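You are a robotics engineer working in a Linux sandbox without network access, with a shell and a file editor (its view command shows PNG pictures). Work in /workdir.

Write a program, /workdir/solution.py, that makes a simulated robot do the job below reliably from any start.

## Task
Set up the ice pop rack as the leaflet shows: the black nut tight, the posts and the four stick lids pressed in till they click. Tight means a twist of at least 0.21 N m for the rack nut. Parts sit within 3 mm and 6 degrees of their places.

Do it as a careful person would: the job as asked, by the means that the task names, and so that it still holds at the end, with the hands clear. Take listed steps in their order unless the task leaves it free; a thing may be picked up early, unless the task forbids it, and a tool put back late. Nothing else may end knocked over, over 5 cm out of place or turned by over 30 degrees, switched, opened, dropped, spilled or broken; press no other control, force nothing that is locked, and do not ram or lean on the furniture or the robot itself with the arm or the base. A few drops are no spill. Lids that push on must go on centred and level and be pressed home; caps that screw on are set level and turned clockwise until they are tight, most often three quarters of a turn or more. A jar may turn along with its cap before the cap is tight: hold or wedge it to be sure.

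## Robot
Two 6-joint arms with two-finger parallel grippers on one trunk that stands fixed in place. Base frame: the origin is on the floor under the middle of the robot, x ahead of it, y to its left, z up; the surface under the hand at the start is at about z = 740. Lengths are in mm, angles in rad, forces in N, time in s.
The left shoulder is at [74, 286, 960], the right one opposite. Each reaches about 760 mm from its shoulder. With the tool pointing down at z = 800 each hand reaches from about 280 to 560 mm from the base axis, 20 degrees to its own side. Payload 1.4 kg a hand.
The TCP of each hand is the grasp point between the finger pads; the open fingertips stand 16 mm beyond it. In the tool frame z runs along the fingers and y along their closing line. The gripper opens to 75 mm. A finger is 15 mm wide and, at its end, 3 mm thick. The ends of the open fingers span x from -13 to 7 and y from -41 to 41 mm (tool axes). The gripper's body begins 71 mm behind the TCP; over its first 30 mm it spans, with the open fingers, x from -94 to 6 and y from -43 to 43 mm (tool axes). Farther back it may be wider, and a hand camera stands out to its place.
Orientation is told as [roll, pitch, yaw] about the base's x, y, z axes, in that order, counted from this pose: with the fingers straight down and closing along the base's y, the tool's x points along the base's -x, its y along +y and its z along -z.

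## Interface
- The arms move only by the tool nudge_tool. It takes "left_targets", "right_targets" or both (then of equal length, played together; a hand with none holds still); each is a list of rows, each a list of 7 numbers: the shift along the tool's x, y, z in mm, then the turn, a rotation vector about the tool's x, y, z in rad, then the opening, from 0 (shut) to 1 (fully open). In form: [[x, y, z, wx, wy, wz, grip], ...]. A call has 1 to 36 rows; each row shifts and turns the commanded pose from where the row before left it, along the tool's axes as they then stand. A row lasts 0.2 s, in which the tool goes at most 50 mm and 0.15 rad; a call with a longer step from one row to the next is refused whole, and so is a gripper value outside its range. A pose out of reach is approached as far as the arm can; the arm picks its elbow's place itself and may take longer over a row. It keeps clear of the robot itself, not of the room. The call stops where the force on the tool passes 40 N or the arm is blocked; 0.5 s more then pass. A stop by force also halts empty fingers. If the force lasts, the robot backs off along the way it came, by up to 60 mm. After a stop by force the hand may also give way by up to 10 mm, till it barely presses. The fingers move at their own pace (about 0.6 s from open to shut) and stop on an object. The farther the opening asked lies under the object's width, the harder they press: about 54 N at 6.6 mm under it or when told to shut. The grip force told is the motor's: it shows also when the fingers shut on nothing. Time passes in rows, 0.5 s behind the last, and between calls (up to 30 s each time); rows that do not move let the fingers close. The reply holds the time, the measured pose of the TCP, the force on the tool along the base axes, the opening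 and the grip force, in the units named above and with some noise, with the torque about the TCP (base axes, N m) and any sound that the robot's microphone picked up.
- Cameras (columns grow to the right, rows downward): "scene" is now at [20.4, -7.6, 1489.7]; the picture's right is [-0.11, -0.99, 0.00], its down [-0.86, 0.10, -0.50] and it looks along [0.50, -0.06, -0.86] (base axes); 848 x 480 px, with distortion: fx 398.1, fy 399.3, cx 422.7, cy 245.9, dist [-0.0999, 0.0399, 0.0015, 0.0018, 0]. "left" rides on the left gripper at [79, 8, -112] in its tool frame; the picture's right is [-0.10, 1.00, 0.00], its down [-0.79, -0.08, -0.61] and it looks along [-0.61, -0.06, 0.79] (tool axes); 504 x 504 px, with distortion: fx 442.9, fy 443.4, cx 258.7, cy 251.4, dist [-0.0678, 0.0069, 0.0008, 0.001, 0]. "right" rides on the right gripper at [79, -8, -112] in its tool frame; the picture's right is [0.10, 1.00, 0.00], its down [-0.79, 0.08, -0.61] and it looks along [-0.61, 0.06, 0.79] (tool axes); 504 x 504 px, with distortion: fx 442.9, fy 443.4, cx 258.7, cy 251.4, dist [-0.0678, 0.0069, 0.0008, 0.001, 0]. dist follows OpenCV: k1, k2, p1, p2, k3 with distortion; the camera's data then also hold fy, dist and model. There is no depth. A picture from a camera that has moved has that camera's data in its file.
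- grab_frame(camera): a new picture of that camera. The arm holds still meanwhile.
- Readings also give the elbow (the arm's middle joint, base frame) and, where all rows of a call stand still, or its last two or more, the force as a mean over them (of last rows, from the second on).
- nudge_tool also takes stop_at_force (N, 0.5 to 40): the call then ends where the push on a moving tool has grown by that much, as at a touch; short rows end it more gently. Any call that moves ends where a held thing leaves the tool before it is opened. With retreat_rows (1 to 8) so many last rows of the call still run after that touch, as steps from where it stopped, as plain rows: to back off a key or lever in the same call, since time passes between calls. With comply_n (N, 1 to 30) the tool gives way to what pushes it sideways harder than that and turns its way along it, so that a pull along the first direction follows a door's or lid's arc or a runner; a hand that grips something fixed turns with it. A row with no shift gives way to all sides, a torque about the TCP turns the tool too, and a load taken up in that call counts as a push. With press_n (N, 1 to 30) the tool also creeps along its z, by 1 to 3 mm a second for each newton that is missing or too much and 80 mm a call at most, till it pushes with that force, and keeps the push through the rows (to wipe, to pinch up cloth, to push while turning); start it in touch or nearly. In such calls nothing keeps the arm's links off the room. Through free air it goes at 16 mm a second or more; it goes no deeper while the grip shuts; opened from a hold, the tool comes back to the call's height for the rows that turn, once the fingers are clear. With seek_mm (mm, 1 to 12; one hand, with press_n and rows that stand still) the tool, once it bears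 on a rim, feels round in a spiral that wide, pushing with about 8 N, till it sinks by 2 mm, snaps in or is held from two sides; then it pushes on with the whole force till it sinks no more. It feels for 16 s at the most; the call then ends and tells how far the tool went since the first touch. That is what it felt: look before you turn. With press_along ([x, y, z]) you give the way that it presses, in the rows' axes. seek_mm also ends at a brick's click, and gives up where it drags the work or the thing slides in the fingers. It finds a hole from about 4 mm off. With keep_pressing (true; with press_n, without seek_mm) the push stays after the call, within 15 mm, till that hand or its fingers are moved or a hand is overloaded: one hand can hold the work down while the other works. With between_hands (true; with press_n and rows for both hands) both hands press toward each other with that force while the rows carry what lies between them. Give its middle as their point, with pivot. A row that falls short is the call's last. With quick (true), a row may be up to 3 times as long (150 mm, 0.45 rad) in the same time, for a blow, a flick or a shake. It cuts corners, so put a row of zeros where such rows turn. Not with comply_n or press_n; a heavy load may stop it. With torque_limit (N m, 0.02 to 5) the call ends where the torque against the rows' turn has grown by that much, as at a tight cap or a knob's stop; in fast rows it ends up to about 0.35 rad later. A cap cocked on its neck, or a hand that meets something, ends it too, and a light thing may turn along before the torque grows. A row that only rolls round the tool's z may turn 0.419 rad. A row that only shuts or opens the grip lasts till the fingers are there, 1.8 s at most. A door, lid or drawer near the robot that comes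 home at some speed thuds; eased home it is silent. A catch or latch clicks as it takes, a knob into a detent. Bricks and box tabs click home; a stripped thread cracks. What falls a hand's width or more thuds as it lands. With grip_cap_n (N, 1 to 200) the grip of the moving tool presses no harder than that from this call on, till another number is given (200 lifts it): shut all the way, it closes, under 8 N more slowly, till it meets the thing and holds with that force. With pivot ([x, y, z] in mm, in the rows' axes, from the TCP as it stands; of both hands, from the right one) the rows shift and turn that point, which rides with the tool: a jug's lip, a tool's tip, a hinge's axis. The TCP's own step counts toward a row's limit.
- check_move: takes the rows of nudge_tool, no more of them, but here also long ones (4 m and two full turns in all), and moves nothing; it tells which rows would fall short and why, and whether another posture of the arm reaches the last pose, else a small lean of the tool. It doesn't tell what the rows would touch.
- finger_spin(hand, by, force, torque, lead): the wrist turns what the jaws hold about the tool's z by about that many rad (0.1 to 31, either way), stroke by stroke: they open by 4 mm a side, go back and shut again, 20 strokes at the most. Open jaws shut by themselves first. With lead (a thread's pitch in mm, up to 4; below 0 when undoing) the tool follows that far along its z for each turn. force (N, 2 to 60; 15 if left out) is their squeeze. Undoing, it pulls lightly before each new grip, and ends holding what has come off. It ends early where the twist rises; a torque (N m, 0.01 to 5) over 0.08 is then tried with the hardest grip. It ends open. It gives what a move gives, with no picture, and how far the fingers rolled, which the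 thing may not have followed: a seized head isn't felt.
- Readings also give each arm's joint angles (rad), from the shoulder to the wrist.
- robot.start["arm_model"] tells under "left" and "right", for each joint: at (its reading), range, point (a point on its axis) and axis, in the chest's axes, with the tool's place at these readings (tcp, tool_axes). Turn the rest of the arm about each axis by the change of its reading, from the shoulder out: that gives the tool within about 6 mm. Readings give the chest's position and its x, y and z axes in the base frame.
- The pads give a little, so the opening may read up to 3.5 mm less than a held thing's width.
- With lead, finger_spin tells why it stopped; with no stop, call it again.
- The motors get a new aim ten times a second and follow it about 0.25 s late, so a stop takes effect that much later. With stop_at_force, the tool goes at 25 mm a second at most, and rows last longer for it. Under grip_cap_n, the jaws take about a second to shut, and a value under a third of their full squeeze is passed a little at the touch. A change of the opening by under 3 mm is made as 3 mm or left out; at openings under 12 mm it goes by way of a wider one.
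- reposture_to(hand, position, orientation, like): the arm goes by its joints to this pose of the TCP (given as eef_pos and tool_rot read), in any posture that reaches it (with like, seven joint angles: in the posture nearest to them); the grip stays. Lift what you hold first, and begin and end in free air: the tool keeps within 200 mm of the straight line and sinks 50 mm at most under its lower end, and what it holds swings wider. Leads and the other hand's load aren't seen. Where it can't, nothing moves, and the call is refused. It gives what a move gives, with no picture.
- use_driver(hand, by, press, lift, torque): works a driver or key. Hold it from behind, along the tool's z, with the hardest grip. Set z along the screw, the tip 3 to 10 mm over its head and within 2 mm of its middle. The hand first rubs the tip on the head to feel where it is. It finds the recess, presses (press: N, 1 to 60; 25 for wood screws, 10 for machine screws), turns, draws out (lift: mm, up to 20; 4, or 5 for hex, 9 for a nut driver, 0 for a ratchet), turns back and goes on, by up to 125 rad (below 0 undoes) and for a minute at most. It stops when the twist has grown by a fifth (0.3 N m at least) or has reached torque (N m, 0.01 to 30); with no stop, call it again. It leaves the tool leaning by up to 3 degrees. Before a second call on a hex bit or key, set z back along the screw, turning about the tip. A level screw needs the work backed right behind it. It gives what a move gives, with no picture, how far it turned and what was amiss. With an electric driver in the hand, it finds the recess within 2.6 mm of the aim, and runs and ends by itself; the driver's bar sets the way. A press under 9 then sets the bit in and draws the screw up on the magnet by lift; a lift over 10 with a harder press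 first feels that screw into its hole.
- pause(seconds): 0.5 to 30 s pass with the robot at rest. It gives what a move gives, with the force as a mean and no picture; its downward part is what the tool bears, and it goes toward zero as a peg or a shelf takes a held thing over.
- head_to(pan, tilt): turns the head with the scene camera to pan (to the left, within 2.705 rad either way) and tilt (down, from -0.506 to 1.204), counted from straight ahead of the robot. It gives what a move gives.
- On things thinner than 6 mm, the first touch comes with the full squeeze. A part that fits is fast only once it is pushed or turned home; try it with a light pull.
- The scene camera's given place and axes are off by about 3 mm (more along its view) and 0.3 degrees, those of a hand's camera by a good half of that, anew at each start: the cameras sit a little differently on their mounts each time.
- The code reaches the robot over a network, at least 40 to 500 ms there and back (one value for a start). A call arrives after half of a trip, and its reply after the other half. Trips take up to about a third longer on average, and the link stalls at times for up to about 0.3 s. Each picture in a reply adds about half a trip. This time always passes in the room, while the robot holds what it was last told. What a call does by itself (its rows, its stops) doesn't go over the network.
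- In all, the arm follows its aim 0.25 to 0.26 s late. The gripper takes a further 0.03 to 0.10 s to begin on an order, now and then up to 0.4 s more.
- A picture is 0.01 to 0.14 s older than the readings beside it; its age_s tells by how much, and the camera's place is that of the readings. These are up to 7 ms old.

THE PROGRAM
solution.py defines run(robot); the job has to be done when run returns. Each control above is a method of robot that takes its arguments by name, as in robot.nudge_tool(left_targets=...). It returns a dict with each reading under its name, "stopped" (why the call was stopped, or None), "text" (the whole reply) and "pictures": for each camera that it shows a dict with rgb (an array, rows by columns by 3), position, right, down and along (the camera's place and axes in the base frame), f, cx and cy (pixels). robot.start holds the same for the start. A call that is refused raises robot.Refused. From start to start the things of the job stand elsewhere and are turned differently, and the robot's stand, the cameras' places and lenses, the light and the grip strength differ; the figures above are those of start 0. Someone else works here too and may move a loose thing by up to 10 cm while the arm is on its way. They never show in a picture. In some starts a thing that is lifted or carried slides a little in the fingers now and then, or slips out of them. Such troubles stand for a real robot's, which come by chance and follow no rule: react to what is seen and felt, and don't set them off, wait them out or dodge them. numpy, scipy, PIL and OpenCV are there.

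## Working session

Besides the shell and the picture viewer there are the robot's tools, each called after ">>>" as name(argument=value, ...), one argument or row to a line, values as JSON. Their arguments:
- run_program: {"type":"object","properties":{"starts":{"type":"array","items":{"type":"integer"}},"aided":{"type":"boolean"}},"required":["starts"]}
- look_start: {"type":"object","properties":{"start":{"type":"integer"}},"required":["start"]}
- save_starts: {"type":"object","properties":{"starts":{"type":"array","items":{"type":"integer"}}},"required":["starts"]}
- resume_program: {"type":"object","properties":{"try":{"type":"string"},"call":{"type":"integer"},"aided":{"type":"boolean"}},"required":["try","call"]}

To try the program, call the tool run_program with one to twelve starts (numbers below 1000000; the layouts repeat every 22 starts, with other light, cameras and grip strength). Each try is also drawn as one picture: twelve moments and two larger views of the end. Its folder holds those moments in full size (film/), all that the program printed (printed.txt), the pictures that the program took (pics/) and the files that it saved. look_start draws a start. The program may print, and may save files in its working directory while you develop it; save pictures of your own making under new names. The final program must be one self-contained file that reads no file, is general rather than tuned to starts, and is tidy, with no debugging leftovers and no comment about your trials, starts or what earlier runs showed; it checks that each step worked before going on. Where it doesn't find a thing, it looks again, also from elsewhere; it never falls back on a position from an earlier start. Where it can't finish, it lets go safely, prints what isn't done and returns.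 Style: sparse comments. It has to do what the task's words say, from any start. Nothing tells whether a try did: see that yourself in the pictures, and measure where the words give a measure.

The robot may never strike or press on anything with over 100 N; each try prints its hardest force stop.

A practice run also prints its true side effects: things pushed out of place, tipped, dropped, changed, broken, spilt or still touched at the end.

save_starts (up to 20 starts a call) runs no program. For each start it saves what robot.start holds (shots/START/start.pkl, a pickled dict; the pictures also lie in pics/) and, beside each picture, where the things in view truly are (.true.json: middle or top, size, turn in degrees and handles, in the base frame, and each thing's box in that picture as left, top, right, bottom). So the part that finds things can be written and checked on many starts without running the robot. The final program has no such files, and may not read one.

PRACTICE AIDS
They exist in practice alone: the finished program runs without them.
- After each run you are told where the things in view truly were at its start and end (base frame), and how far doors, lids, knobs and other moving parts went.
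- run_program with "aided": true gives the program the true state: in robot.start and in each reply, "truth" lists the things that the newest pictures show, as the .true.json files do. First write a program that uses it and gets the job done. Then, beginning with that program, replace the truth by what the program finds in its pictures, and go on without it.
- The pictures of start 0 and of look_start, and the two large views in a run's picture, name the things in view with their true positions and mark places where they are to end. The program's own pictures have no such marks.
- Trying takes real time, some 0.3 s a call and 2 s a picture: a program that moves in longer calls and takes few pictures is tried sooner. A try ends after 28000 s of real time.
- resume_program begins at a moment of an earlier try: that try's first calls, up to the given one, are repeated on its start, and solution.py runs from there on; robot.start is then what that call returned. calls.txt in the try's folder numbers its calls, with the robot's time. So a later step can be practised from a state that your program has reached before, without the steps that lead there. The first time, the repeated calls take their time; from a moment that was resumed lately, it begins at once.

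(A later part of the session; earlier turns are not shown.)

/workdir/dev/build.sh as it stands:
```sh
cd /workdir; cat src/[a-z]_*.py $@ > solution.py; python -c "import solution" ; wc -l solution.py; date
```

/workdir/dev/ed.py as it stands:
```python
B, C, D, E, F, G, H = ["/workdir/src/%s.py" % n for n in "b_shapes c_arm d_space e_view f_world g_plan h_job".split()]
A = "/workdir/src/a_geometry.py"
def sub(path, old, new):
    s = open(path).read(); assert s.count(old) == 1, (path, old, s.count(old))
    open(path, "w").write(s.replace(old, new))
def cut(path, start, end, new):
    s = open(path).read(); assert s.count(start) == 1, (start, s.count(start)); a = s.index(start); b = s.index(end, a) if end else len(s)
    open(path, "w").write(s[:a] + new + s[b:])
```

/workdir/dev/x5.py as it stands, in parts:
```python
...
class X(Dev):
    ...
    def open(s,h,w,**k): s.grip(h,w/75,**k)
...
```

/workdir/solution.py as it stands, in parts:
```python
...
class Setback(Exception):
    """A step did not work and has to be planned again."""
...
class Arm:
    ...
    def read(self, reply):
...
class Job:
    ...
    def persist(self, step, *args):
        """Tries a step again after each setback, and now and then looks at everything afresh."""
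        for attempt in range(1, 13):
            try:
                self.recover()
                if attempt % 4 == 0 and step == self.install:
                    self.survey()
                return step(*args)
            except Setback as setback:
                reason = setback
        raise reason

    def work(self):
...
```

```bash
cd /workdir; cat src/e_view.py
```

```text
# ---------------------------------------------------------------- pictures

RAIL_TINT = np.array([1.0, 1.012, 0.988], np.float32)
RAIL_ROW = 374
# Range of hue, and least saturation in shade and in glare.
HUES = {"table": (196, 230, 0.14, 0.08), "teal": (160, 196, 0.33, 0.12), "pink": (305, 360, 0.15, 0.1),
        "orange": (8, 42, 0.35, 0.15), "yellow": (42, 72, 0.35, 0.15)}

# score judges a fit mostly by the contour; rank counts all edges alike and tells fits of one thing apart.
# share is the part of the outline that is in view, and area the pixels within it.
Fit = namedtuple("Fit", "pose information score rank share area", defaults=(np.zeros((6, 6)), 0.0, 0.0, 0.0, 0))
Blob = namedtuple("Blob", "view centre point merit")


def project(lens, points):
    k1, k2, p1, p2 = lens["dist"][:4]
    depth = np.maximum(points[..., Z], 1)
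    x, y = np.clip(points[..., X] / depth, -1.5, 1.5), np.clip(points[..., Y] / depth, -1.5, 1.5)
    r = x * x + y * y
    gain = 1 + r * (k1 + k2 * r)
    return np.stack([lens["f"] * (x * gain + 2 * p1 * x * y + p2 * (r + 2 * x * x)) + lens["cx"],
                     lens["fy"] * (y * gain + p1 * (r + 2 * y * y) + 2 * p2 * x * y) + lens["cy"]], -1)


def lookup(image, uv):
    h, w = image.shape[:2]
    return image[np.clip(uv[..., 1] + 0.5, 0, h - 1).astype(int), np.clip(uv[..., 0] + 0.5, 0, w - 1).astype(int)]


def resample(image, uv):
    return cv2.remap(image, np.float32(uv), None, cv2.INTER_LINEAR)


def blur(image, sigma):
    return cv2.GaussianBlur(np.float32(image), (0, 0), sigma)


def grow(mask, pixels):
    kernel = cv2.getStructuringElement(cv2.MORPH_ELLIPSE, (2 * abs(pixels) + 1,) * 2)
    return (cv2.dilate if pixels > 0 else cv2.erode)(np.uint8(mask), kernel, borderValue=0) > 0


def fill(size, hulls):
    mask = np.zeros(size, np.uint8)
    for hull in np.int32(hulls * 8):
        cv2.fillConvexPoly(mask, cv2.convexHull(hull), 1, shift=3)
    return mask > 0


def clear_pixels(arm, width, border):
    """Where the gripper does not block its own camera."""
    fingers = np.array([[(x, s * (width / 2 + y), z) for z, back, t in FINGER for x in (8, back) for y in (0, t)]
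                        for s in BOTH])
    clear = ~fill(arm.lens["rgb"].shape[:2], project(arm.lens, apply(inv(arm.eye()), fingers)))
    clear[RAIL_ROW:] = False
    return grow(clear, -border)


def nudged(shape, pose, v):
    """The pose shifted and turned by v about the shape's middle, along the axes that it is given in."""
    return about(apply(pose, shape.middle), twist(v)) @ pose


def offset(shape, a, b):
    """The nudge that leads from a to b."""
    return np.r_[apply(b, shape.middle) - apply(a, shape.middle), untwist(b @ inv(a))[3:]]


class View:
    """A picture of a hand camera: its colours, its edges, and the fitting of shapes to them."""

    def __init__(self, arm, picture):
        self.arm, self.q = arm, arm.q
        self.used = {}
        self.clear = clear_pixels(arm, arm.width, 6)
        rgb = np.float32(picture["rgb"]) / 255
        rail = rgb[RAIL_ROW + 66:, 150:400].mean((0, 1))
        rgb = blur(np.minimum(rgb * RAIL_TINT * rail.mean() / rail, 1), 0.7)
        hue, saturation, value = cv2.split(cv2.cvtColor(rgb, cv2.COLOR_RGB2HSV))
        hue += (hue < 90) * np.interp(value, (0.55, 0.75), (11, 0))  # shade makes yellow look orange
        self.tints = {name: (hue > low) & (hue <= high) & (saturation > np.interp(value, (0.6, 0.9), least))
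                      for name, (low, high, *least) in HUES.items()}
        self.tints["grey"] = ~np.any(list(self.tints.values()), 0)
        self.tints["solid"] = ~self.tints["table"]
        self.tints["teal"] &= value > 0.15  # the floor of a mold is nearly black
        lit = self.tints["table"] & self.clear
        sums = [cv2.blur(np.float32(lit * a), (81, 81)) for a in (value, 1)]
        shade = value * (sums[1] + 0.03) / (sums[0] + 0.03 * np.median(value[self.clear]))
        self.tints["black"] = saturation < np.interp(shade, (0.45, 0.6, 0.85, 0.87), (0.45, 0.25, 0.15, 0))
        lab = cv2.cvtColor(rgb, cv2.COLOR_RGB2Lab)
        self.lightness = blur(lab[..., 0], 0.7)
        gx, gy = (cv2.Scharr(lab, -1, dx, 1 - dx, scale=1 / 32) for dx in (1, 0))
        doubled = np.dstack([(gx * gx - gy * gy).sum(-1), 2 * (gx * gy).sum(-1)])
        self.edges = doubled / np.sqrt(norm(doubled, axis=-1, keepdims=True) + 1e-6)
        self.refresh()

    def refresh(self):
        self.camera = self.arm.tool(self.q) @ self.arm.eye()
        self.eye, self.into = self.camera[:3, 3], inv(self.camera)

    def pixels(self, points):
        return project(self.arm.lens, apply(self.into, points))

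    def ray(self, uv):
        lens = self.arm.lens
        matrix = np.array([[lens["f"], 0, lens["cx"]], [0, lens["fy"], lens["cy"]], [0, 0, 1]])
        flat = cv2.undistortPoints(np.float64([[uv]]), matrix, np.float64(lens["dist"]))
        return self.camera[:3, :3] @ np.r_[flat.ravel(), 1]

    def silhouette(self, shape, pose):
        return fill(self.clear.shape, self.pixels(apply(pose, shape.hulls)))

    def outline(self, shape, pose, others, count):
        """The visible part of the outline in the shape's frame, and its share of the whole."""
        eye = apply(inv(pose), self.eye)
        step = 14 * min(shape.radius / norm(eye - shape.middle), 0.35) / count
        outline = shape.outline(eye, max(2.5 / self.arm.lens["f"], step))
        own = ~shape.hides(outline.points, eye)
        points = apply(pose, outline.points)
        seen = own & lookup(self.clear, self.pixels(points))
        for other, at in others:
            seen[seen] = ~other.hides(apply(inv(at), points[seen]), apply(inv(at), self.eye))
        return Outline(*[a[seen] for a in outline]), outline.weights[seen].sum() / (outline.weights[own].sum() + 1e-6)

    def trace(self, shape, pose, outline):
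        """Pixels of the outline, its outward normals, and how a nudge moves it along them."""
        points = apply(pose, outline.points)
        uv = self.pixels(points)
        slopes = (self.pixels(points[:, None] + 0.01 * np.eye(3)) - uv[:, None]) / 0.01
        normals = unit(np.einsum("nk,nkj->nj", outline.tangents @ pose[:3, :3].T, slopes))[:, ::-1] * [1, -1]
        normals *= np.sign(((uv - self.pixels(apply(pose, outline.middles))) * normals).sum(-1, keepdims=True))
        rates = np.einsum("nkj,nj->nk", slopes, normals)
        return uv, normals, np.c_[rates, np.cross(points - apply(pose, shape.middle), rates)]

    def nearest_edges(self, uv, normals, tint, reach):
        """How far along each normal the likeliest edge lies, and how good it is."""
        steps = np.arange(-int(reach) - 2, int(reach) + 3, 0.7)
        lines = uv[:, None] + steps[:, None] * normals[:, None]
        doubled = np.c_[normals[:, 0] ** 2 - normals[:, 1] ** 2, 2 * normals.prod(1)]
        strength = np.maximum(np.einsum("nsk,nk->ns", resample(self.edges, lines), doubled), 0)
        before, peak, after = strength[:, :-2], strength[:, 1:-1], strength[:, 2:]
        quality = (peak >= before) * (peak > after) * peak**2 / (peak**2 + 2) * lookup(self.clear, lines[:, 1:-1])
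        inside = lines[:, 1:-1] - 1.7 * normals[:, None]
        sheen = np.interp(self.camera[Z, Z], (-0.8, -0.55), (0, 0.8))  # seen at a slant, any top may glare grey
        quality *= np.clip(lookup(self.tints[tint], inside) + sheen * lookup(self.tints["grey"], inside), 0.3, 1)
        best = np.arange(len(uv)), (quality * peak**0.3 * np.exp(-(steps[1:-1] / reach) ** 2)).argmax(1)
        fine = 0.35 * (after - before)[best] / np.maximum((2 * peak - before - after)[best], 1e-6)
        return steps[1:-1][best[1]] + np.clip(fine, -0.4, 0.4), quality[best]

    def refine(self, shape, tint, pose, expected, covariance, others, reach):
        """Fits the shape's outline to the edges, starting at pose. A seventh unknown swells the outline."""
        roughness = shape.roughness * self.arm.lens["f"] / norm(apply(pose, shape.middle) - self.eye)
        prior = np.linalg.inv(block_diag(covariance, 0.1 + 0.15 * roughness**2))
        reaches = np.r_[np.geomspace(max(reach, 2.5), 2.5, 2 + int(reach**0.7)), 2]
        for k, reach in enumerate(reaches):
            if k % 3 == 0 or k == len(reaches) - 1:
                outline, share = self.outline(shape, pose, others, 260)
            if len(outline.points) < 12:
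                return Fit(pose)
            uv, normals, rates = self.trace(shape, pose, outline)
            errors, quality = self.nearest_edges(uv, normals, tint, reach)
            rates, lag = np.c_[rates, np.ones(len(uv))], np.r_[offset(shape, expected, pose), 0]
            scale, step = np.hypot(0.25 * reach, roughness), np.zeros(7)
            for _ in range(4):
                weights = outline.weights * quality / (1 + ((errors - rates @ step) / scale) ** 2)
                weights *= min(1, 60 / len(weights)) / scale**2
                information = rates.T @ (weights[:, None] * rates)
                step = np.linalg.solve(information + prior, rates.T @ (weights * errors) - prior @ lag)
            pose = nudged(shape, pose, step[:6])
        information = (information - np.outer(information[6], information[6]) / (information + prior)[6, 6])[:6, :6]
        hits = quality * np.exp(-((errors - rates @ step) / (2.2 * scale)) ** 2)
        silhouette = self.silhouette(shape, pose)
        inner = lookup(silhouette, uv + 2.5 * normals) & ~outline.holes
        score = np.average(hits, weights=np.where(inner, 0.3 * outline.weights, 1))
        if shape is SHAPES["post"]:
            score = max(score, (score + self.grain(pose)) / 2)
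        spilt = lookup(self.tints[tint], uv + 3.5 * normals) & ~inner & ~outline.holes & (tint in HUES)
        rank = np.average(hits * (1 - spilt), weights=np.maximum(outline.weights, 1))
        return Fit(pose, information, score, rank, share, (silhouette & self.clear).sum())

    def grain(self, pose):
        """How strongly the picture is streaked along a post, as bare steel is."""
        across = unit(np.cross(pose[:3, Z], pose[:3, 3] - self.eye))
        uv = self.pixels(apply(pose, np.outer(np.linspace(14, 75, 16), [0, 0, 1]))[:, None]
                         + np.outer(np.linspace(-8, 8, 12), across))
        du, dv = unit(uv[-1, 6] - uv[0, 6])
        edges = resample(self.edges, uv)[lookup(self.clear, uv)]
        strength = norm(edges, axis=1)
        return (edges @ [dv * dv - du * du, -2 * du * dv] * strength / (strength**2 + 0.5)).sum() / (len(edges) + 10)

    def candidates(self, shape, tint, expected, covariance, outline, spread, rng):
        """A few poses, drawn from a wide prior and bred over ever sharper edges, that suit the picture."""
        _, normals, rates = self.trace(shape, expected, outline)
        doubled = np.c_[normals[:, 0] ** 2 - normals[:, 1] ** 2, 2 * normals.prod(1)] * outline.weights[:, None]
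        field = self.edges / (norm(self.edges, axis=-1, keepdims=True) + 3) * self.clear[..., None]
        root, inside = np.linalg.cholesky(covariance), self.tints[tint] & self.clear
        draws, width = np.zeros((1, 6)), 1.2
        for sigma in np.geomspace(max(spread / 5, 2), 1.5, 3):
            draws = np.vstack([draws, draws[rng.integers(len(draws), size=700)] + width * rng.normal(size=(700, 6))])
            at = self.pixels(apply(nudged(shape, expected, draws @ root.T), outline.points))
            match = (lookup(blur(field, sigma) * (1 + sigma), at) * doubled).sum(-1)
            match = np.minimum(match, 1) * (0.4 + lookup(blur(inside, sigma), at - 1.5 * sigma * normals))
            draws = draws[np.argsort(0.002 * (draws**2).sum(1) - match.mean(1))[:24]]
            width = min(1.3 * sigma / spread, 0.5)
        picks = []
        for v in draws @ root.T:
            if all(np.abs(rates @ (v - other)).mean() > 2.5 for other in picks):
                picks.append(v)
        return nudged(shape, expected, np.array(picks[:3]))

    def locate(self, shape, tint, expected, covariance, others, rng):
        """The best fit near the expected pose."""
        outline, share = self.outline(shape, expected, others, 110)
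        if len(outline.points) < 8:
            return Fit(expected)
        rates = self.trace(shape, expected, outline)[2]
        spread = np.sqrt(np.einsum("ni,ij,nj->n", rates, covariance, rates).mean())
        fits = [self.refine(shape, tint, expected, expected, covariance, others, min(2 + 2 * spread, 12))]
        if spread > 2 and fits[0].score < 0.8:
            fits += [self.refine(shape, tint, pose, expected, covariance, others, 4)
                     for pose in self.candidates(shape, tint, expected, covariance, outline, spread, rng)]
        return max(fits, key=lambda fit: fit.rank * min(1, fit.share / share + 0.2))

    def from_above(self, cells, height):
        """The pixels that show cells at a height, and which of them are seen well."""
        points = np.dstack([cells, np.full(cells.shape[:2], height)])
        uv, rays = self.pixels(points), points - self.eye
        return uv, lookup(self.clear, uv) & (rays[..., Z] < -0.45 * norm(rays, axis=-1))

    def ground(self):
        """The table seen from above: 1 where something covers it, -1 where it is bare, else 0."""
        uv, seen = self.from_above(CELLS[::2, ::2], TABLE + BOARD)
        return np.float32((1.0 * lookup(self.tints["grey"], uv) - lookup(self.tints["table"], uv)) * seen)

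    def grain_map(self, mask, height):
        """The directions of the edges as seen from above, with their angles doubled."""
        uv, seen = self.from_above(CELLS, height)
        gx, gy = np.gradient(resample(self.lightness, uv))
        grain = np.dstack([gy * gy - gx * gx, -2 * gx * gy])
        return grain * (seen & lookup(mask, uv))[..., None] / (norm(grain, axis=-1, keepdims=True) + 5), seen

    def along_ray(self, pose, heights):
        """The pose, moved along the line of sight to these heights."""
        ray = pose[:3, 3] - self.eye
        return shift(*np.outer(ray / ray[Z], heights - pose[Z, 3])) @ pose

    def lying(self, streak, floor):
        """Poses of a post that would show as a streak along x: low or high, and either way round."""
        heights, ends = lattice([9, 13, 20], BOTH)
        return self.along_ray(streak, floor + heights) @ spin(Y, ends * np.pi / 2) @ shift(*-SHAPES["post"].middle)

    def on_end(self, shoulder, floor):
        """The pose of an upright post that would show its shoulder there."""
        return self.along_ray(shoulder, np.array([floor + 78])) @ shift(z=-78)

    def blobs(self, kind, mask):
        """Patches of mask of about the size of a part."""
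        mask = np.uint8(grow(grow(mask & self.clear, -1), 1))
        _, labels, stats, centres = cv2.connectedComponentsWithStats(mask)
        girth, blocked = np.ptp(SHAPES[kind].corners, axis=0), ~grow(self.clear, -3)
        for k in np.nonzero(stats[1:, cv2.CC_STAT_AREA] > 70)[0] + 1:
            ray = self.ray(centres[k])
            depth = (TABLE + 25 - self.eye[Z]) / min(ray[Z], -1e-3)
            area = stats[k, cv2.CC_STAT_AREA] * (depth / self.arm.lens["f"]) ** 2
            if ray[Z] < -0.5 * norm(ray) and 0.35 * girth[X] * girth[Y] < area < 2.8 * girth[Y] * girth[Z]:
                cut = (blocked & (labels == k)).sum() / np.sqrt(stats[k, cv2.CC_STAT_AREA])
                yield Blob(self, centres[k], self.eye + ray * depth, 200 / depth - cut)

    def guesses(self, kind, centre, mask, seen, tumbled, floor):
        """The poses of a part on a floor whose silhouettes cover the mask best, near a pixel."""
        shape, ray, poses = SHAPES[kind], self.ray(centre), attitudes(kind, tumbled).copy()
        middles = apply(poses, shape.middle)
        depths = np.maximum((floor + middles[:, Z:] - self.eye[Z]) / ray[Z], 80)
        poses[:, :3, 3] += self.eye + depths * ray - middles
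        hulls = self.pixels(apply(poses, shape.corners)).reshape(len(poses), -1, 2 * RING, 2) - centre
        zoom = 40 / np.abs(hulls).max()
        warp = np.c_[zoom * np.eye(2), 76 - zoom * centre]
        evidence = cv2.warpAffine(np.float32((2.0 * grow(mask, 1) - 1) * seen), warp, (153, 153))
        matches = []
        for pose, hull, depth in zip(poses, hulls, depths):
            inside = fill((89, 89), zoom * hull + 44)
            template = np.float32(1.4 * inside - 0.4 * grow(inside, 4))
            _, match, _, at = cv2.minMaxLoc(cv2.matchTemplate(evidence, template, cv2.TM_CCORR))
            matches.append(match / np.abs(template).sum())
            pose[:3, 3] += depth * (self.ray(centre + (np.array(at) - 32) / zoom) - ray)
        order = np.argsort(matches)[::-1]
        by_rest = order[np.unique(poses[order, Z, :3].round(2), axis=0, return_index=True)[1]]
        return [poses[k] for k in order if matches[k] > max(0.35, 0.72 * max(matches)) and k in (*order[:3], *by_rest)]


def peaks(matches, turns, cells):
    """The best places in maps of a match, one map for each turn: (match, pose), best first."""
    best, which = np.max(matches, 0), np.argmax(matches, 0)
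    tops = np.argwhere((best == cv2.dilate(best, np.ones((15, 15)))) & (best > 0.15))
    found = [(best[i, j], shift(*cells[i, j]) @ spin(Z, turns[which[i, j]])) for i, j in tops]
    return sorted(found, key=lambda item: -item[0])


def traces(grain, points, tangents, every, count=45):
    """Where a pattern of edges, in count headings, matches a grain map best, on a grid of every so many cells."""
    grain, turns, matches = blur(grain, 0.5 * every)[::every, ::every], np.arange(count) * np.pi / count, []
    half = int(norm(points, axis=1).max() / (every * CELL)) + 1
    for turn in turns:
        template = np.zeros((2, 2 * half + 1, 2 * half + 1))
        angles = 2 * (np.arctan2(tangents[:, Y], tangents[:, X]) + turn)
        i, j = np.int32(apply(spin(Z, turn), points)[:, :2].T / (every * CELL) + half + 0.5)
        np.add.at(template, (slice(None), i, j), np.array([np.cos(angles), np.sin(angles)]) / len(points))
        matches.append(sum(cv2.filter2D(grain[..., k], -1, template[k]) for k in (0, 1)))
    return peaks(matches, turns, CELLS[::every, ::every])


def footprints(kind, ground):
    """Where the outline of a flat thing matches the ground map best: (match, pose)."""
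    a, b = SHAPES[kind].blocks[0].section[:2]
    cells = np.mgrid[-44:45, -44:45].transpose(1, 2, 0) * 2 * CELL
    turns = np.arange(0, np.pi, rad(4)) - np.pi
    matches = []
    for turn in turns:
        beyond = (np.abs(cells @ spin(Z, turn)[:2, :2]) - (a, b)).max(-1)
        inside, around = beyond < 0, (beyond > 0) & (beyond < 22)
        matches.append(cv2.filter2D(ground, -1, np.float32(inside / inside.sum() - around / around.sum()) / 2,
                                    borderType=cv2.BORDER_CONSTANT))
    raised = shift(z=TABLE + (REST if kind == "plate" else 0))
    return [(match, raised @ pose) for match, pose in peaks(matches, turns, CELLS[::2, ::2])[:3] if match > 0.3]
```

```bash
cd /workdir; sleep 240; while pgrep -f m1.py >/dev/null; do sleep 5; done; cut -c1-330 /tmp/mock.txt
```

```text
0 rss 532 cpu 47 sim 765 calls 345 looks 69 post R30, post L0, plate R25, nut R10, rmold L20, rmold L40, fmold R60, fmold L70, rlid R90, rlid R10, rlid R130, rlid R80, rlid L20, flid R110, flid R80, flid R20, flid R120, flid R80, flid R10
1 rss 644 cpu 40 sim 797 calls 361 looks 71 post L50, post R0, post L0, plate L25, nut L20, rmold R20, rmold L20, fmold L40, fmold L30, rlid R60, rlid R10, rlid R100, rlid R60, rlid L20, flid R90, flid R80, flid R30, flid R130, flid R80, flid R10
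2 rss 715 cpu 32 sim 723 calls 321 looks 63 post L50, post R0, post L0, plate R25, nut L20, rmold R20, rmold R20, fmold L40, fmold L30, rlid R10, rlid R70, rlid R10, flid R70, flid R20, flid R140, flid R80, flid R10
3 rss 740 cpu 38 sim 771 calls 335 looks 66 flid L110, post L30, post L0, plate L25, nut L20, rmold R10, rmold L10, fmold L10, fmold L30, rlid R60, rlid L10, rlid R70, rlid R60, rlid R10, flid L80, flid R20, flid R70, flid R20
4 rss 740 cpu 31 sim 799 calls 373 looks 68 flid R50, flid R~150, post L30, post L0, plate L25, nut L20, rmold L30, rmold L20, fmold L30, fmold R30, rlid L80, rlid R20, rlid R60, rlid R80, rlid L20, flid L50, flid L20, flid R80, flid R20
5 rss 740 cpu 36 sim 852 calls 392 looks 72 post L60, post R0, post L10, plate R42, nut L40, rmold L50, rmold L50, fmold R40, fmold L50, rlid R60, rlid R60, rlid R30, rlid R150, rlid L80, rlid R20, flid R60, flid R40, flid R80, flid R80, flid R20
6 rss 740 cpu 46 sim 840 calls 385 looks 74 fmold L70, post L30, post L0, rlid R120, plate L25, nut L10, rmold R20, rmold L20, fmold L40, fmold L60, rlid R80, rlid R10, rlid L100, rlid L60, rlid L10, flid R80, flid R40, flid L10, flid R60, flid R80, flid R10
7 rss 741 cpu 41 sim 779 calls 345 looks 68 flid R80, post L50, post R0, post L0, plate L25, nut R0, rmold L20, rmold L30, fmold L40, fmold L40, rlid R80, rlid R10, rlid R90, rlid R60, rlid R10, flid R20, flid R~80, flid R80, flid R10
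8 rss 741 cpu 37 sim 830 calls 390 looks 72 post L50, post R0, post L0, rlid R70, plate R33, nut L20, rmold R20, rmold L20, fmold L50, fmold L30, rlid R60, rlid R20, rlid R90, rlid L20, flid R80, flid L80, flid L20, flid R90, flid R80, flid R20
9 rss 741 cpu 43 sim 746 calls 329 looks 65 flid R100, post R0, post L0, plate R25, nut R0, rmold R10, rmold R40, fmold L50, fmold L20, rlid R60, rlid R10, rlid R80, rlid R10, flid R80, flid R10, flid R90, flid R80, flid R10
10 rss 596 cpu 42 sim 757 calls 335 looks 65 post L10, post L0, plate L25, nut L10, rmold L10, rmold L80, fmold L20, fmold L10, rlid L60, rlid R10, rlid R90, rlid L10, flid R70, flid R50, flid L10, flid R130, flid R80, flid R10
11 rss 707 cpu 32 sim 725 calls 318 looks 63 post L30, post L0, plate L25, nut L20, rmold L20, rmold L10, fmold L30, fmold L10, rlid R70, rlid R10, rlid R110, rlid R60, rlid R10, flid R80, flid R20, flid R60, flid R10
12 rss 707 cpu 42 sim 826 calls 372 looks 75 post R30, post L0, rlid R60, plate R17, nut R10, rmold R20, rmold L50, fmold L40, fmold R30, fmold L30, rlid R60, rlid R10, rlid R110, rlid R80, rlid R10, flid R140, flid L80, flid R20, flid R100, flid R80, flid R10
13 rss 707 cpu 47 sim 831 calls 362 looks 71 post R10, post L0, rlid R90, plate L25, nut R50, rmold R10, rmold L40, fmold R10, fmold L90, fmold R40, rlid R60, rlid R10, rlid R70, rlid R10, flid R100, flid R80, flid R10, flid L150, flid L80, flid R10
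14 rss 707 cpu 45 sim 764 calls 342 looks 68 post R30, post L0, plate L25, nut R40, rmold R0, rmold R0, fmold L40, fmold L10, fmold L10, rlid R110, rlid R60, rlid R10, rlid R110, rlid R60, rlid R10, flid R80, flid R10, flid R80, flid R10
15 rss 773 cpu 29 sim 800 calls 374 looks 68 post L30, post L0, flid R60, plate R25, nut L50, rmold L30, rmold L20, fmold L40, fmold L30, rlid R90, rlid R20, rlid R120, rlid R80, rlid L20, flid R50, flid L20, flid L70, flid L80, flid R20
16 rss 773 cpu 39 sim 802 calls 361 looks 70 post L10, post L0, plate L25, nut L10, rmold L20, rmold L20, fmold R20, fmold L10, rlid R90, rlid L20, rlid R100, rlid R60, rlid L10, flid R110, flid R80, flid L20, flid L150, flid R80, flid R10
17 rss 773 cpu 40 sim 778 calls 344 looks 68 post L10, post L0, rlid R70, plate L25, nut L10, rmold L10, rmold L0, fmold L20, fmold L40, rlid R20, rlid R40, rlid R10, flid R110, flid R80, flid R40, flid L10, flid R150, flid R80, flid R10
18 rss 773 cpu 43 sim 771 calls 342 looks 68 post R30, post L0, plate L25, nut R20, rmold L40, rmold L120, rmold L60, fmold R20, fmold R0, rlid R60, rlid R10, rlid R80, rlid R10, flid R110, flid R80, flid R20, flid R120, flid R80, flid R10
19 rss 773 cpu 46 sim 818 calls 370 looks 74 fmold R40, post R50, post R0, post L0, plate R17, nut L20, rmold R30, rmold L20, fmold R30, fmold L40, rlid R60, rlid R60, rlid R20, rlid R80, rlid R10, flid R110, flid R80, flid R20, flid R90, flid R80, flid R10
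```

```bash
cd /workdir/dev; cat > /tmp/e1.py <<'EOF'
from ed import *
sub(H, '''        """Tries a step again after each setback, and now and then looks at everything afresh."""''',
 '''        """Tries a step again after each setback or degenerate fit, and now and then looks at everything afresh."""''')
sub(H, '''            except Setback as setback:
                reason = setback
        raise reason
''', '''            except (Setback, ValueError) as setback:
                reason = setback
        raise Setback(reason)
''')
EOF
PYTHONPATH=. python /tmp/e1.py; cd ..; sh dev/build.sh; awk 'length>120' solution.py; python -m pyflakes solution.py 2>&1 | head; grep -n "open(\|pickle\|print(" solution.py; python - <<'EOF'
import ast,re
src=open('/workdir/solution.py').read(); t=ast.parse(src)
names=[n.name for n in ast.walk(t) if isinstance(n,(ast.FunctionDef,ast.ClassDef))]
names+=[x.id for n in t.body if isinstance(n,ast.Assign) for tt in n.targets for x in ast.walk(tt) if isinstance(x,ast.Name)]
print('unused:',[n for n in names if len(re.findall(r'\b'+n+r'\b',src))<2])
EOF
cp solution.py dev/final_a.py
```

```text
2407 solution.py
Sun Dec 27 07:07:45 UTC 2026
python3.13: No module named pyflakes
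2403:        print(f"Not done: {', '.join(undone)} ({reason}).")
2407:        print(f"The arms are not parked ({reason}).")
unused: ['run']
```

>>> run_program(
  starts=[20,21,100,101,102,103,104,105,106,107],
)

```text
start 20: the program ran to its end; ended at 1343 s after 599 calls; force stops 0; side effects: none; picture: runs/026_start20/film.png
truly, at the start (base frame, mm): mold plate middle [486.0, 20.0, 756.0], turned -86.0 degrees; round pop mold middle [328.0, 516.0, 784.0], turned -4.0 degrees; round pop mold middle [583.0, 346.0, 784.0], turned 8.0 degrees; flat pop mold middle [407.0, 505.0, 784.0], turned -33.0 degrees; flat pop mold middle [257.0, 141.0, 784.0], turned 71.0 degrees; rack post middle [295.0, 415.0, 793.0], turned -90.0 degrees; rack post middle [295.0, 365.0, 793.0], turned -90.0 degrees; rack nut middle [518.0, 240.0, 751.0], turned -88.0 degrees; round stick lid middle [300.0, -383.0, 763.0], turned 129.0 degrees; round stick lid middle [231.0, -177.0, 763.0], turned -40.0 degrees; flat stick lid middle [391.0, -269.0, 765.0], turned 134.0 degrees; flat stick lid middle [518.0, -330.0, 757.0], turned 175.0 degrees; mold board middle [375.0, 365.0, 755.0], turned -90.0 degrees; lid board middle [411.0, -242.0, 773.0], turned -99.0 degrees; rack base middle [370.0, 50.0, 793.0], turned -90.0 degrees; plate rest middle [486.0, 20.0, 747.0], turned -86.0 degrees
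truly, at the end (base frame, mm): mold plate middle [371.0, 50.0, 830.0], turned -90.0 degrees; round pop mold middle [370.0, -4.0, 801.0], turned -76.0 degrees; round pop mold middle [371.0, 104.0, 801.0], turned -46.0 degrees; flat pop mold middle [371.0, 153.0, 801.0], turned -90.0 degrees; flat pop mold middle [370.0, -53.0, 801.0], turned 90.0 degrees; rack post middle [371.0, 192.0, 794.0], turned -152.0 degrees; rack post middle [370.0, -92.0, 794.0], turned -120.0 degrees; rack nut middle [371.0, 50.0, 844.0], turned 149.0 degrees; round stick lid middle [370.0, -4.0, 839.0], turned -5.0 degrees; round stick lid middle [371.0, 104.0, 839.0], turned -121.0 degrees; flat stick lid middle [370.0, -53.0, 839.0], turned -90.0 degrees; flat stick lid middle [371.0, 153.0, 839.0], turned -90.0 degrees; mold board middle [375.0, 365.0, 755.0], turned -90.0 degrees; lid board middle [411.0, -242.0, 773.0], turned -99.0 degrees

start 21: the program ran to its end; ended at 1012 s after 552 calls; force stops 0; side effects: none; picture: runs/026_start21/film.png
truly, at the start (base frame, mm): mold plate middle [548.0, -20.0, 756.0], turned -100.0 degrees; round pop mold middle [581.0, 311.0, 757.0], turned -100.0 degrees; round pop mold middle [321.0, 57.0, 784.0], turned 79.0 degrees; flat pop mold middle [258.0, 51.0, 784.0], turned 10.0 degrees; flat pop mold middle [636.0, 198.0, 784.0], turned 32.0 degrees; rack post middle [313.0, 343.0, 793.0], turned -91.0 degrees; rack post middle [312.0, 293.0, 793.0], turned -91.0 degrees; rack nut middle [383.0, 488.0, 751.0], turned -152.0 degrees; round stick lid middle [312.0, -281.0, 762.0], turned 78.0 degrees; round stick lid middle [605.0, -302.0, 758.0], turned 42.0 degrees; flat stick lid middle [369.0, -366.0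, 758.0], turned -100.0 degrees; rack base middle [420.0, 0.0, 793.0], turned -90.0 degrees; mold board middle [392.0, 291.0, 755.0], turned -91.0 degrees; lid board middle [489.0, -348.0, 773.0], turned -76.0 degrees; plate rest middle [548.0, -20.0, 747.0], turned -100.0 degrees
truly, at the end (base frame, mm): mold plate middle [420.0, -1.0, 830.0], turned -90.0 degrees; round pop mold middle [419.0, 53.0, 801.0], turned -105.0 degrees; round pop mold middle [420.0, -55.0, 801.0], turned 59.0 degrees; flat pop mold middle [420.0, -104.0, 801.0], turned 90.0 degrees; flat pop mold middle [420.0, 102.0, 801.0], turned -90.0 degrees; rack post middle [420.0, 142.0, 794.0], turned -135.0 degrees; rack post middle [420.0, -142.0, 794.0], turned -180.0 degrees; rack nut middle [420.0, 0.0, 844.0], turned 51.0 degrees; round stick lid middle [420.0, -55.0, 839.0], turned 132.0 degrees; round stick lid middle [419.0, 53.0, 839.0], turned 175.0 degrees; flat stick lid middle [420.0, -104.0, 839.0], turned 90.0 degrees; flat stick lid middle [420.0, 102.0, 839.0], turned -90.0 degrees; mold board middle [392.0, 291.0, 755.0], turned -91.0 degrees; lid board middle [489.0, -348.0, 773.0], turned -76.0 degrees

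start 100: the program ran to its end; ended at 1405 s after 736 calls; force stops 0; side effects: none; picture: runs/026_start100/film.png
truly, at the start (base frame, mm): mold plate middle [543.0, -202.0, 756.0], turned -91.0 degrees; round pop mold middle [661.0, 157.0, 784.0], turned -174.0 degrees; round pop mold middle [264.0, 86.0, 784.0], turned -172.0 degrees; flat pop mold middle [463.0, 304.0, 784.0], turned 72.0 degrees; flat pop mold middle [595.0, 49.0, 784.0], turned -155.0 degrees; rack post middle [345.0, 215.0, 793.0], turned -90.0 degrees; rack post middle [345.0, 165.0, 793.0], turned -90.0 degrees; rack nut middle [274.0, -158.0, 751.0], turned 152.0 degrees; round stick lid middle [605.0, -318.0, 762.0], turned 100.0 degrees; round stick lid middle [525.0, -436.0, 762.0], turned -110.0 degrees; flat stick lid middle [256.0, -355.0, 758.0], turned -141.0 degrees; flat stick lid middle [472.0, -630.0, 758.0], turned -23.0 degrees; mold board middle [425.0, 165.0, 755.0], turned -90.0 degrees; lid board middle [406.0, -514.0, 773.0], turned -91.0 degrees; rack base middle [420.0, -150.0, 793.0], turned -90.0 degrees; plate rest middle [543.0, -202.0, 747.0], turned -91.0 degrees
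truly, at the end (base frame, mm): mold plate middle [441.0, -151.0, 830.0], turned -88.0 degrees; round pop mold middle [443.0, -205.0, 801.0], turned -66.0 degrees; round pop mold middle [438.0, -98.0, 801.0], turned 162.0 degrees; flat pop mold middle [438.0, -48.0, 801.0], turned -89.0 degrees; flat pop mold middle [444.0, -254.0, 801.0], turned -89.0 degrees; rack post middle [436.0, -9.0, 794.0], turned 167.0 degrees; rack post middle [444.0, -293.0, 794.0], turned -133.0 degrees; rack nut middle [440.0, -151.0, 844.0], turned 81.0 degrees; round stick lid middle [438.0, -98.0, 839.0], turned -170.0 degrees; round stick lid middle [443.0, -205.0, 839.0], turned 167.0 degrees; flat stick lid middle [438.0, -48.0, 839.0], turned 91.0 degrees; flat stick lid middle [444.0, -254.0, 839.0], turned 92.0 degrees; lid board middle [406.0, -514.0, 773.0], turned -91.0 degrees; mold board middle [425.0, 165.0, 755.0], turned -90.0 degrees

start 101: the program ran to its end; ended at 1147 s after 592 calls; force stops 0; side effects: none; picture: runs/026_start101/film.png
truly, at the start (base frame, mm): mold plate middle [494.0, -132.0, 756.0], turned -84.0 degrees; round pop mold middle [467.0, 290.0, 784.0], turned 97.0 degrees; round pop mold middle [218.0, 12.0, 784.0], turned 53.0 degrees; flat pop mold middle [256.0, -68.0, 784.0], turned -43.0 degrees; flat pop mold middle [194.0, 182.0, 752.0], turned -39.0 degrees; rack post middle [334.0, 208.0, 793.0], turned -100.0 degrees; rack post middle [325.0, 158.0, 793.0], turned -100.0 degrees; rack nut middle [249.0, 335.0, 751.0], turned -111.0 degrees; round stick lid middle [262.0, -166.0, 763.0], turned -135.0 degrees; round stick lid middle [500.0, -187.0, 772.0], turned 18.0 degrees; flat stick lid middle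 [416.0, -367.0, 757.0], turned -50.0 degrees; flat stick lid middle [241.0, -325.0, 758.0], turned -109.0 degrees; rack base middle [370.0, -150.0, 793.0], turned -90.0 degrees; mold board middle [404.0, 145.0, 755.0], turned -100.0 degrees; plate rest middle [494.0, -132.0, 747.0], turned -84.0 degrees; lid board middle [375.0, -465.0, 773.0], turned -90.0 degrees
truly, at the end (base frame, mm): mold plate middle [369.0, -151.0, 830.0], turned -90.0 degrees; round pop mold middle [369.0, -205.0, 801.0], turned -3.0 degrees; round pop mold middle [368.0, -98.0, 801.0], turned 22.0 degrees; flat pop mold middle [368.0, -48.0, 801.0], turned -90.0 degrees; flat pop mold middle [369.0, -254.0, 801.0], turned 91.0 degrees; rack post middle [370.0, -9.0, 794.0], turned -149.0 degrees; rack post middle [370.0, -293.0, 794.0], turned -120.0 degrees; rack nut middle [370.0, -151.0, 844.0], turned 165.0 degrees; round stick lid middle [369.0, -205.0, 839.0], turned 173.0 degrees; round stick lid middle [368.0, -98.0, 839.0], turned -65.0 degrees; flat stick lid middle [369.0, -48.0, 839.0], turned -90.0 degrees; flat stick lid middle [369.0, -254.0, 839.0], turned -90.0 degrees; lid board middle [375.0, -465.0, 773.0], turned -90.0 degrees; rack base middle [370.0, -151.0, 793.0], turned -90.0 degrees

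start 102: the program ran to its end; ended at 1273 s after 679 calls; force stops 0; side effects: none; picture: runs/026_start102/film.png
truly, at the start (base frame, mm): mold plate middle [505.0, -100.0, 756.0], turned -90.0 degrees; round pop mold middle [249.0, -35.0, 784.0], turned 164.0 degrees; round pop mold middle [266.0, 69.0, 784.0], turned 137.0 degrees; flat pop mold middle [428.0, 352.0, 784.0], turned 168.0 degrees; flat pop mold middle [218.0, 344.0, 784.0], turned -63.0 degrees; rack post middle [390.0, 254.0, 793.0], turned -94.0 degrees; rack post middle [386.0, 204.0, 793.0], turned -94.0 degrees; rack nut middle [470.0, 91.0, 754.0], turned -1.0 degrees; round stick lid middle [511.0, -375.0, 763.0], turned 101.0 degrees; round stick lid middle [243.0, -350.0, 763.0], turned 118.0 degrees; flat stick lid middle [247.0, -469.0, 758.0], turned -86.0 degrees; flat stick lid middle [437.0, -298.0, 758.0], turned 67.0 degrees; rack base middle [370.0, -100.0, 793.0], turned -90.0 degrees; mold board middle [466.0, 198.0, 755.0], turned -94.0 degrees; plate rest middle [505.0, -100.0, 747.0], turned -90.0 degrees; lid board middle [375.0, -415.0, 773.0], turned -90.0 degrees
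truly, at the end (base frame, mm): mold plate middle [369.0, -101.0, 830.0], turned -90.0 degrees; round pop mold middle [369.0, -47.0, 801.0], turned 98.0 degrees; round pop mold middle [369.0, -155.0, 801.0], turned 91.0 degrees; flat pop mold middle [369.0, -204.0, 801.0], turned 90.0 degrees; flat pop mold middle [370.0, 1.0, 801.0], turned -90.0 degrees; rack post middle [370.0, 42.0, 794.0], turned 74.0 degrees; rack post middle [369.0, -242.0, 794.0], turned 179.0 degrees; rack nut middle [370.0, -100.0, 844.0], turned -7.0 degrees; round stick lid middle [369.0, -47.0, 839.0], turned 139.0 degrees; round stick lid middle [369.0, -155.0, 839.0], turned 103.0 degrees; flat stick lid middle [370.0, 1.0, 839.0], turned -90.0 degrees; flat stick lid middle [369.0, -204.0, 839.0], turned 90.0 degrees; lid board middle [375.0, -415.0, 773.0], turned -90.0 degrees; mold board middle [466.0, 198.0, 755.0], turned -94.0 degrees

start 103: the program ran to its end; ended at 2111 s after 995 calls; force stops 0; side effects: none; picture: runs/026_start103/film.png
truly, at the start (base frame, mm): mold plate middle [637.0, -61.0, 756.0], turned -102.0 degrees; round pop mold middle [301.0, 313.0, 784.0], turned 168.0 degrees; round pop mold middle [512.0, 387.0, 792.0], turned 88.0 degrees; flat pop mold middle [361.0, 247.0, 792.0], turned 7.0 degrees; flat pop mold middle [624.0, 168.0, 784.0], turned 98.0 degrees; rack post middle [395.0, 365.0, 793.0], turned -90.0 degrees; rack post middle [395.0, 315.0, 793.0], turned -90.0 degrees; round stick lid middle [552.0, -376.0, 762.0], turned -36.0 degrees; round stick lid middle [312.0, -370.0, 763.0], turned 134.0 degrees; flat stick lid middle [338.0, -39.0, 758.0], turned 99.0 degrees; flat stick lid middle [600.0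, -249.0, 758.0], turned -106.0 degrees; rack base middle [470.0, 0.0, 793.0], turned -90.0 degrees; lid board middle [435.0, -314.0, 773.0], turned -84.0 degrees; mold board middle [475.0, 315.0, 755.0], turned -90.0 degrees; plate rest middle [637.0, -61.0, 747.0], turned -102.0 degrees
truly, at the end (base frame, mm): mold plate middle [470.0, 0.0, 830.0], turned -90.0 degrees; round pop mold middle [471.0, 54.0, 801.0], turned 92.0 degrees; round pop mold middle [471.0, -55.0, 801.0], turned 12.0 degrees; flat pop mold middle [471.0, -103.0, 801.0], turned -90.0 degrees; flat pop mold middle [471.0, 103.0, 801.0], turned 90.0 degrees; rack post middle [470.0, 142.0, 794.0], turned -75.0 degrees; rack post middle [470.0, -142.0, 794.0], turned -135.0 degrees; rack nut middle [470.0, 0.0, 844.0], turned -21.0 degrees; round stick lid middle [471.0, 54.0, 839.0], turned -121.0 degrees; round stick lid middle [471.0, -55.0, 839.0], turned -119.0 degrees; flat stick lid middle [471.0, -103.0, 839.0], turned 90.0 degrees; flat stick lid middle [471.0, 103.0, 839.0], turned -90.0 degrees; lid board middle [447.0, -324.0, 773.0], turned -86.0 degrees; mold board middle [475.0, 315.0, 755.0], turned -90.0 degrees

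start 104: the program ran to its end; ended at 1074 s after 578 calls; force stops 0; side effects: none; picture: runs/026_start104/film.png
truly, at the start (base frame, mm): mold plate middle [527.0, 29.0, 756.0], turned -88.0 degrees; round pop mold middle [399.0, 476.0, 784.0], turned 86.0 degrees; round pop mold middle [567.0, 242.0, 784.0], turned -161.0 degrees; flat pop mold middle [252.0, 460.0, 784.0], turned -62.0 degrees; flat pop mold middle [297.0, 183.0, 784.0], turned -124.0 degrees; rack post middle [345.0, 415.0, 793.0], turned -90.0 degrees; rack post middle [345.0, 365.0, 793.0], turned -90.0 degrees; rack nut middle [495.0, 481.0, 751.0], turned -47.0 degrees; round stick lid middle [265.0, -46.0, 763.0], turned 169.0 degrees; flat stick lid middle [593.0, -50.0, 758.0], turned -76.0 degrees; flat stick lid middle [258.0, -225.0, 758.0], turned -170.0 degrees; rack base middle [420.0, 50.0, 793.0], turned -90.0 degrees; mold board middle [425.0, 365.0, 755.0], turned -90.0 degrees; plate rest middle [527.0, 29.0, 747.0], turned -88.0 degrees; lid board middle [561.0, -284.0, 773.0], turned -104.0 degrees
truly, at the end (base frame, mm): mold plate middle [420.0, 49.0, 830.0], turned -90.0 degrees; round pop mold middle [421.0, 104.0, 801.0], turned 41.0 degrees; round pop mold middle [421.0, -4.0, 801.0], turned 166.0 degrees; flat pop mold middle [420.0, 152.0, 801.0], turned -90.0 degrees; flat pop mold middle [420.0, -54.0, 801.0], turned -90.0 degrees; rack post middle [420.0, 192.0, 794.0], turned -135.0 degrees; rack post middle [420.0, -92.0, 794.0], turned 120.0 degrees; rack nut middle [420.0, 50.0, 844.0], turned -146.0 degrees; round stick lid middle [421.0, 104.0, 839.0], turned -149.0 degrees; round stick lid middle [421.0, -4.0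, 839.0], turned 135.0 degrees; flat stick lid middle [420.0, -54.0, 839.0], turned -91.0 degrees; flat stick lid middle [420.0, 152.0, 839.0], turned -90.0 degrees; mold board middle [425.0, 365.0, 755.0], turned -90.0 degrees

start 105: the program ran to its end; ended at 1622 s after 692 calls; force stops 0; side effects: none; picture: runs/026_start105/film.png
truly, at the start (base frame, mm): mold plate middle [485.0, 59.0, 756.0], turned -91.0 degrees; round pop mold middle [552.0, 267.0, 784.0], turned 125.0 degrees; round pop mold middle [394.0, 265.0, 784.0], turned 92.0 degrees; flat pop mold middle [248.0, 534.0, 784.0], turned 120.0 degrees; flat pop mold middle [623.0, 243.0, 784.0], turned 60.0 degrees; rack post middle [293.0, 426.0, 793.0], turned -91.0 degrees; rack post middle [292.0, 376.0, 793.0], turned -91.0 degrees; rack nut middle [225.0, 182.0, 751.0], turned -31.0 degrees; round stick lid middle [418.0, -355.0, 757.0], turned -81.0 degrees; round stick lid middle [553.0, -48.0, 762.0], turned -172.0 degrees; flat stick lid middle [216.0, -266.0, 758.0], turned 137.0 degrees; flat stick lid middle [197.0, 26.0, 758.0], turned 115.0 degrees; lid board middle [361.0, -265.0, 773.0], turned -75.0 degrees; mold board middle [372.0, 374.0, 755.0], turned -91.0 degrees; rack base middle [370.0, 50.0, 793.0], turned -90.0 degrees; plate rest middle [485.0, 59.0, 747.0], turned -91.0 degrees
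truly, at the end (base frame, mm): mold plate middle [370.0, 51.0, 830.0], turned -90.0 degrees; round pop mold middle [370.0, 106.0, 801.0], turned 112.0 degrees; round pop mold middle [370.0, -3.0, 801.0], turned 13.0 degrees; flat pop mold middle [370.0, -52.0, 801.0], turned -90.0 degrees; flat pop mold middle [371.0, 155.0, 801.0], turned -90.0 degrees; rack post middle [371.0, 192.0, 794.0], turned 115.0 degrees; rack post middle [370.0, -92.0, 794.0], turned -105.0 degrees; rack nut middle [370.0, 50.0, 844.0], turned -45.0 degrees; round stick lid middle [370.0, -2.0, 840.0], turned -73.0 degrees; round stick lid middle [370.0, 106.0, 839.0], turned -160.0 degrees; flat stick lid middle [371.0, 155.0, 839.0], turned 90.0 degrees; flat stick lid middle [733.0, -390.0, 762.0], turned -87.0 degrees; mold board middle [372.0, 374.0, 755.0], turned -91.0 degrees; lid board middle [361.0, -265.0, 773.0], turned -75.0 degrees
Not done: flat lid (a flat lid was not found).

start 106: the program ran to its end; ended at 1064 s after 578 calls; force stops 0; side effects: none; picture: runs/026_start106/film.png
truly, at the start (base frame, mm): mold plate middle [538.0, -84.0, 756.0], turned -83.0 degrees; round pop mold middle [591.0, 309.0, 757.0], turned -74.0 degrees; round pop mold middle [381.0, 348.0, 784.0], turned -121.0 degrees; flat pop mold middle [276.0, -68.0, 784.0], turned -136.0 degrees; flat pop mold middle [291.0, 98.0, 784.0], turned -143.0 degrees; rack post middle [345.0, 265.0, 793.0], turned -90.0 degrees; rack post middle [345.0, 215.0, 793.0], turned -90.0 degrees; rack nut middle [260.0, 196.0, 751.0], turned -24.0 degrees; round stick lid middle [632.0, -188.0, 762.0], turned -67.0 degrees; round stick lid middle [253.0, -440.0, 763.0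], turned -127.0 degrees; flat stick lid middle [570.0, -315.0, 758.0], turned 2.0 degrees; flat stick lid middle [258.0, -263.0, 758.0], turned 35.0 degrees; mold board middle [425.0, 215.0, 755.0], turned -90.0 degrees; lid board middle [435.0, -373.0, 773.0], turned -91.0 degrees; rack base middle [420.0, -100.0, 793.0], turned -90.0 degrees; plate rest middle [538.0, -84.0, 747.0], turned -83.0 degrees
truly, at the end (base frame, mm): mold plate middle [420.0, -101.0, 830.0], turned -90.0 degrees; round pop mold middle [419.0, -47.0, 801.0], turned 104.0 degrees; round pop mold middle [420.0, -155.0, 801.0], turned 141.0 degrees; flat pop mold middle [421.0, -204.0, 801.0], turned -90.0 degrees; flat pop mold middle [419.0, 2.0, 801.0], turned -90.0 degrees; rack post middle [420.0, 42.0, 794.0], turned -105.0 degrees; rack post middle [420.0, -242.0, 794.0], turned 179.0 degrees; rack nut middle [420.0, -100.0, 844.0], turned -125.0 degrees; round stick lid middle [420.0, -155.0, 839.0], turned 131.0 degrees; flat stick lid middle [421.0, -204.0, 839.0], turned -90.0 degrees; lid board middle [435.0, -373.0, 773.0], turned -91.0 degrees; mold board middle [425.0, 215.0, 755.0], turned -90.0 degrees

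start 107: the program ran to its end; ended at 1145 s after 560 calls; force stops 0; side effects: none; picture: runs/026_start107/film.png
truly, at the start (base frame, mm): mold plate middle [568.0, -76.0, 756.0], turned -90.0 degrees; round pop mold middle [257.0, 256.0, 784.0], turned 2.0 degrees; round pop mold middle [435.0, 381.0, 784.0], turned -70.0 degrees; flat pop mold middle [618.0, 202.0, 784.0], turned -60.0 degrees; flat pop mold middle [499.0, 125.0, 756.0], turned 23.0 degrees; rack post middle [345.0, 315.0, 793.0], turned -90.0 degrees; rack post middle [345.0, 265.0, 793.0], turned -90.0 degrees; rack nut middle [319.0, 388.0, 751.0], turned 179.0 degrees; round stick lid middle [560.0, -466.0, 762.0], turned 117.0 degrees; round stick lid middle [569.0, -407.0, 762.0], turned -34.0 degrees; flat stick lid middle [289.0, -442.0, 757.0], turned -7.0 degrees; flat stick lid middle [393.0, -496.0, 758.0], turned -32.0 degrees; lid board middle [435.0, -394.0, 773.0], turned -103.0 degrees; mold board middle [425.0, 265.0, 755.0], turned -90.0 degrees
truly, at the end (base frame, mm): mold plate middle [420.0, -49.0, 830.0], turned -90.0 degrees; round pop mold middle [420.0, -104.0, 801.0], turned -43.0 degrees; round pop mold middle [419.0, 4.0, 801.0], turned -149.0 degrees; flat pop mold middle [420.0, 53.0, 801.0], turned -90.0 degrees; flat pop mold middle [419.0, -152.0, 801.0], turned -90.0 degrees; rack post middle [420.0, -192.0, 794.0], turned -165.0 degrees; rack nut middle [420.0, -50.0, 844.0], turned 15.0 degrees; round stick lid middle [420.0, -104.0, 839.0], turned 136.0 degrees; round stick lid middle [419.0, 4.0, 839.0], turned 90.0 degrees; flat stick lid middle [419.0, -152.0, 839.0], turned -90.0 degrees; flat stick lid middle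 [420.0, 53.0, 839.0], turned -90.0 degrees; lid board middle [435.0, -394.0, 773.0], turned -103.0 degrees; mold board middle [425.0, 265.0, 755.0], turned -90.0 degrees
```

```bash
cd /workdir; cmp solution.py dev/final_a.py && echo same; for d in runs/026_*; do echo $d $(wc -c < $d/printed.txt) $(ls $d/pics/*.png | wc -l); done; ls runs/026_start105 runs/026_start105/film; ls runs/026_start105/pics | tail -4; head -5 runs/026_start105/calls.txt
```

```text
same
runs/026_start100 0 115
runs/026_start101 0 107
runs/026_start102 0 115
runs/026_start103 0 139
runs/026_start104 0 89
runs/026_start105 47 169
runs/026_start106 0 87
runs/026_start107 0 90
runs/026_start20 0 100
runs/026_start21 0 83
runs/026_start105:
calls.txt
film
film.png
pics
printed.txt
solution.py

runs/026_start105/film:
00_0s.png
01_44s.png
02_125s.png
03_192s.png
04_269s.png
05_383s.png
06_533s.png
07_731s.png
08_1012s.png
09_1186s.png
10_1393s.png
11_1622s.png
745_right.json
745_right.png
747_right.json
747_right.png
1 2.8 s nudge_tool
2 6.8 s nudge_tool
3 7.2 s grab_frame
4 10.6 s nudge_tool
5 11.0 s grab_frame
```

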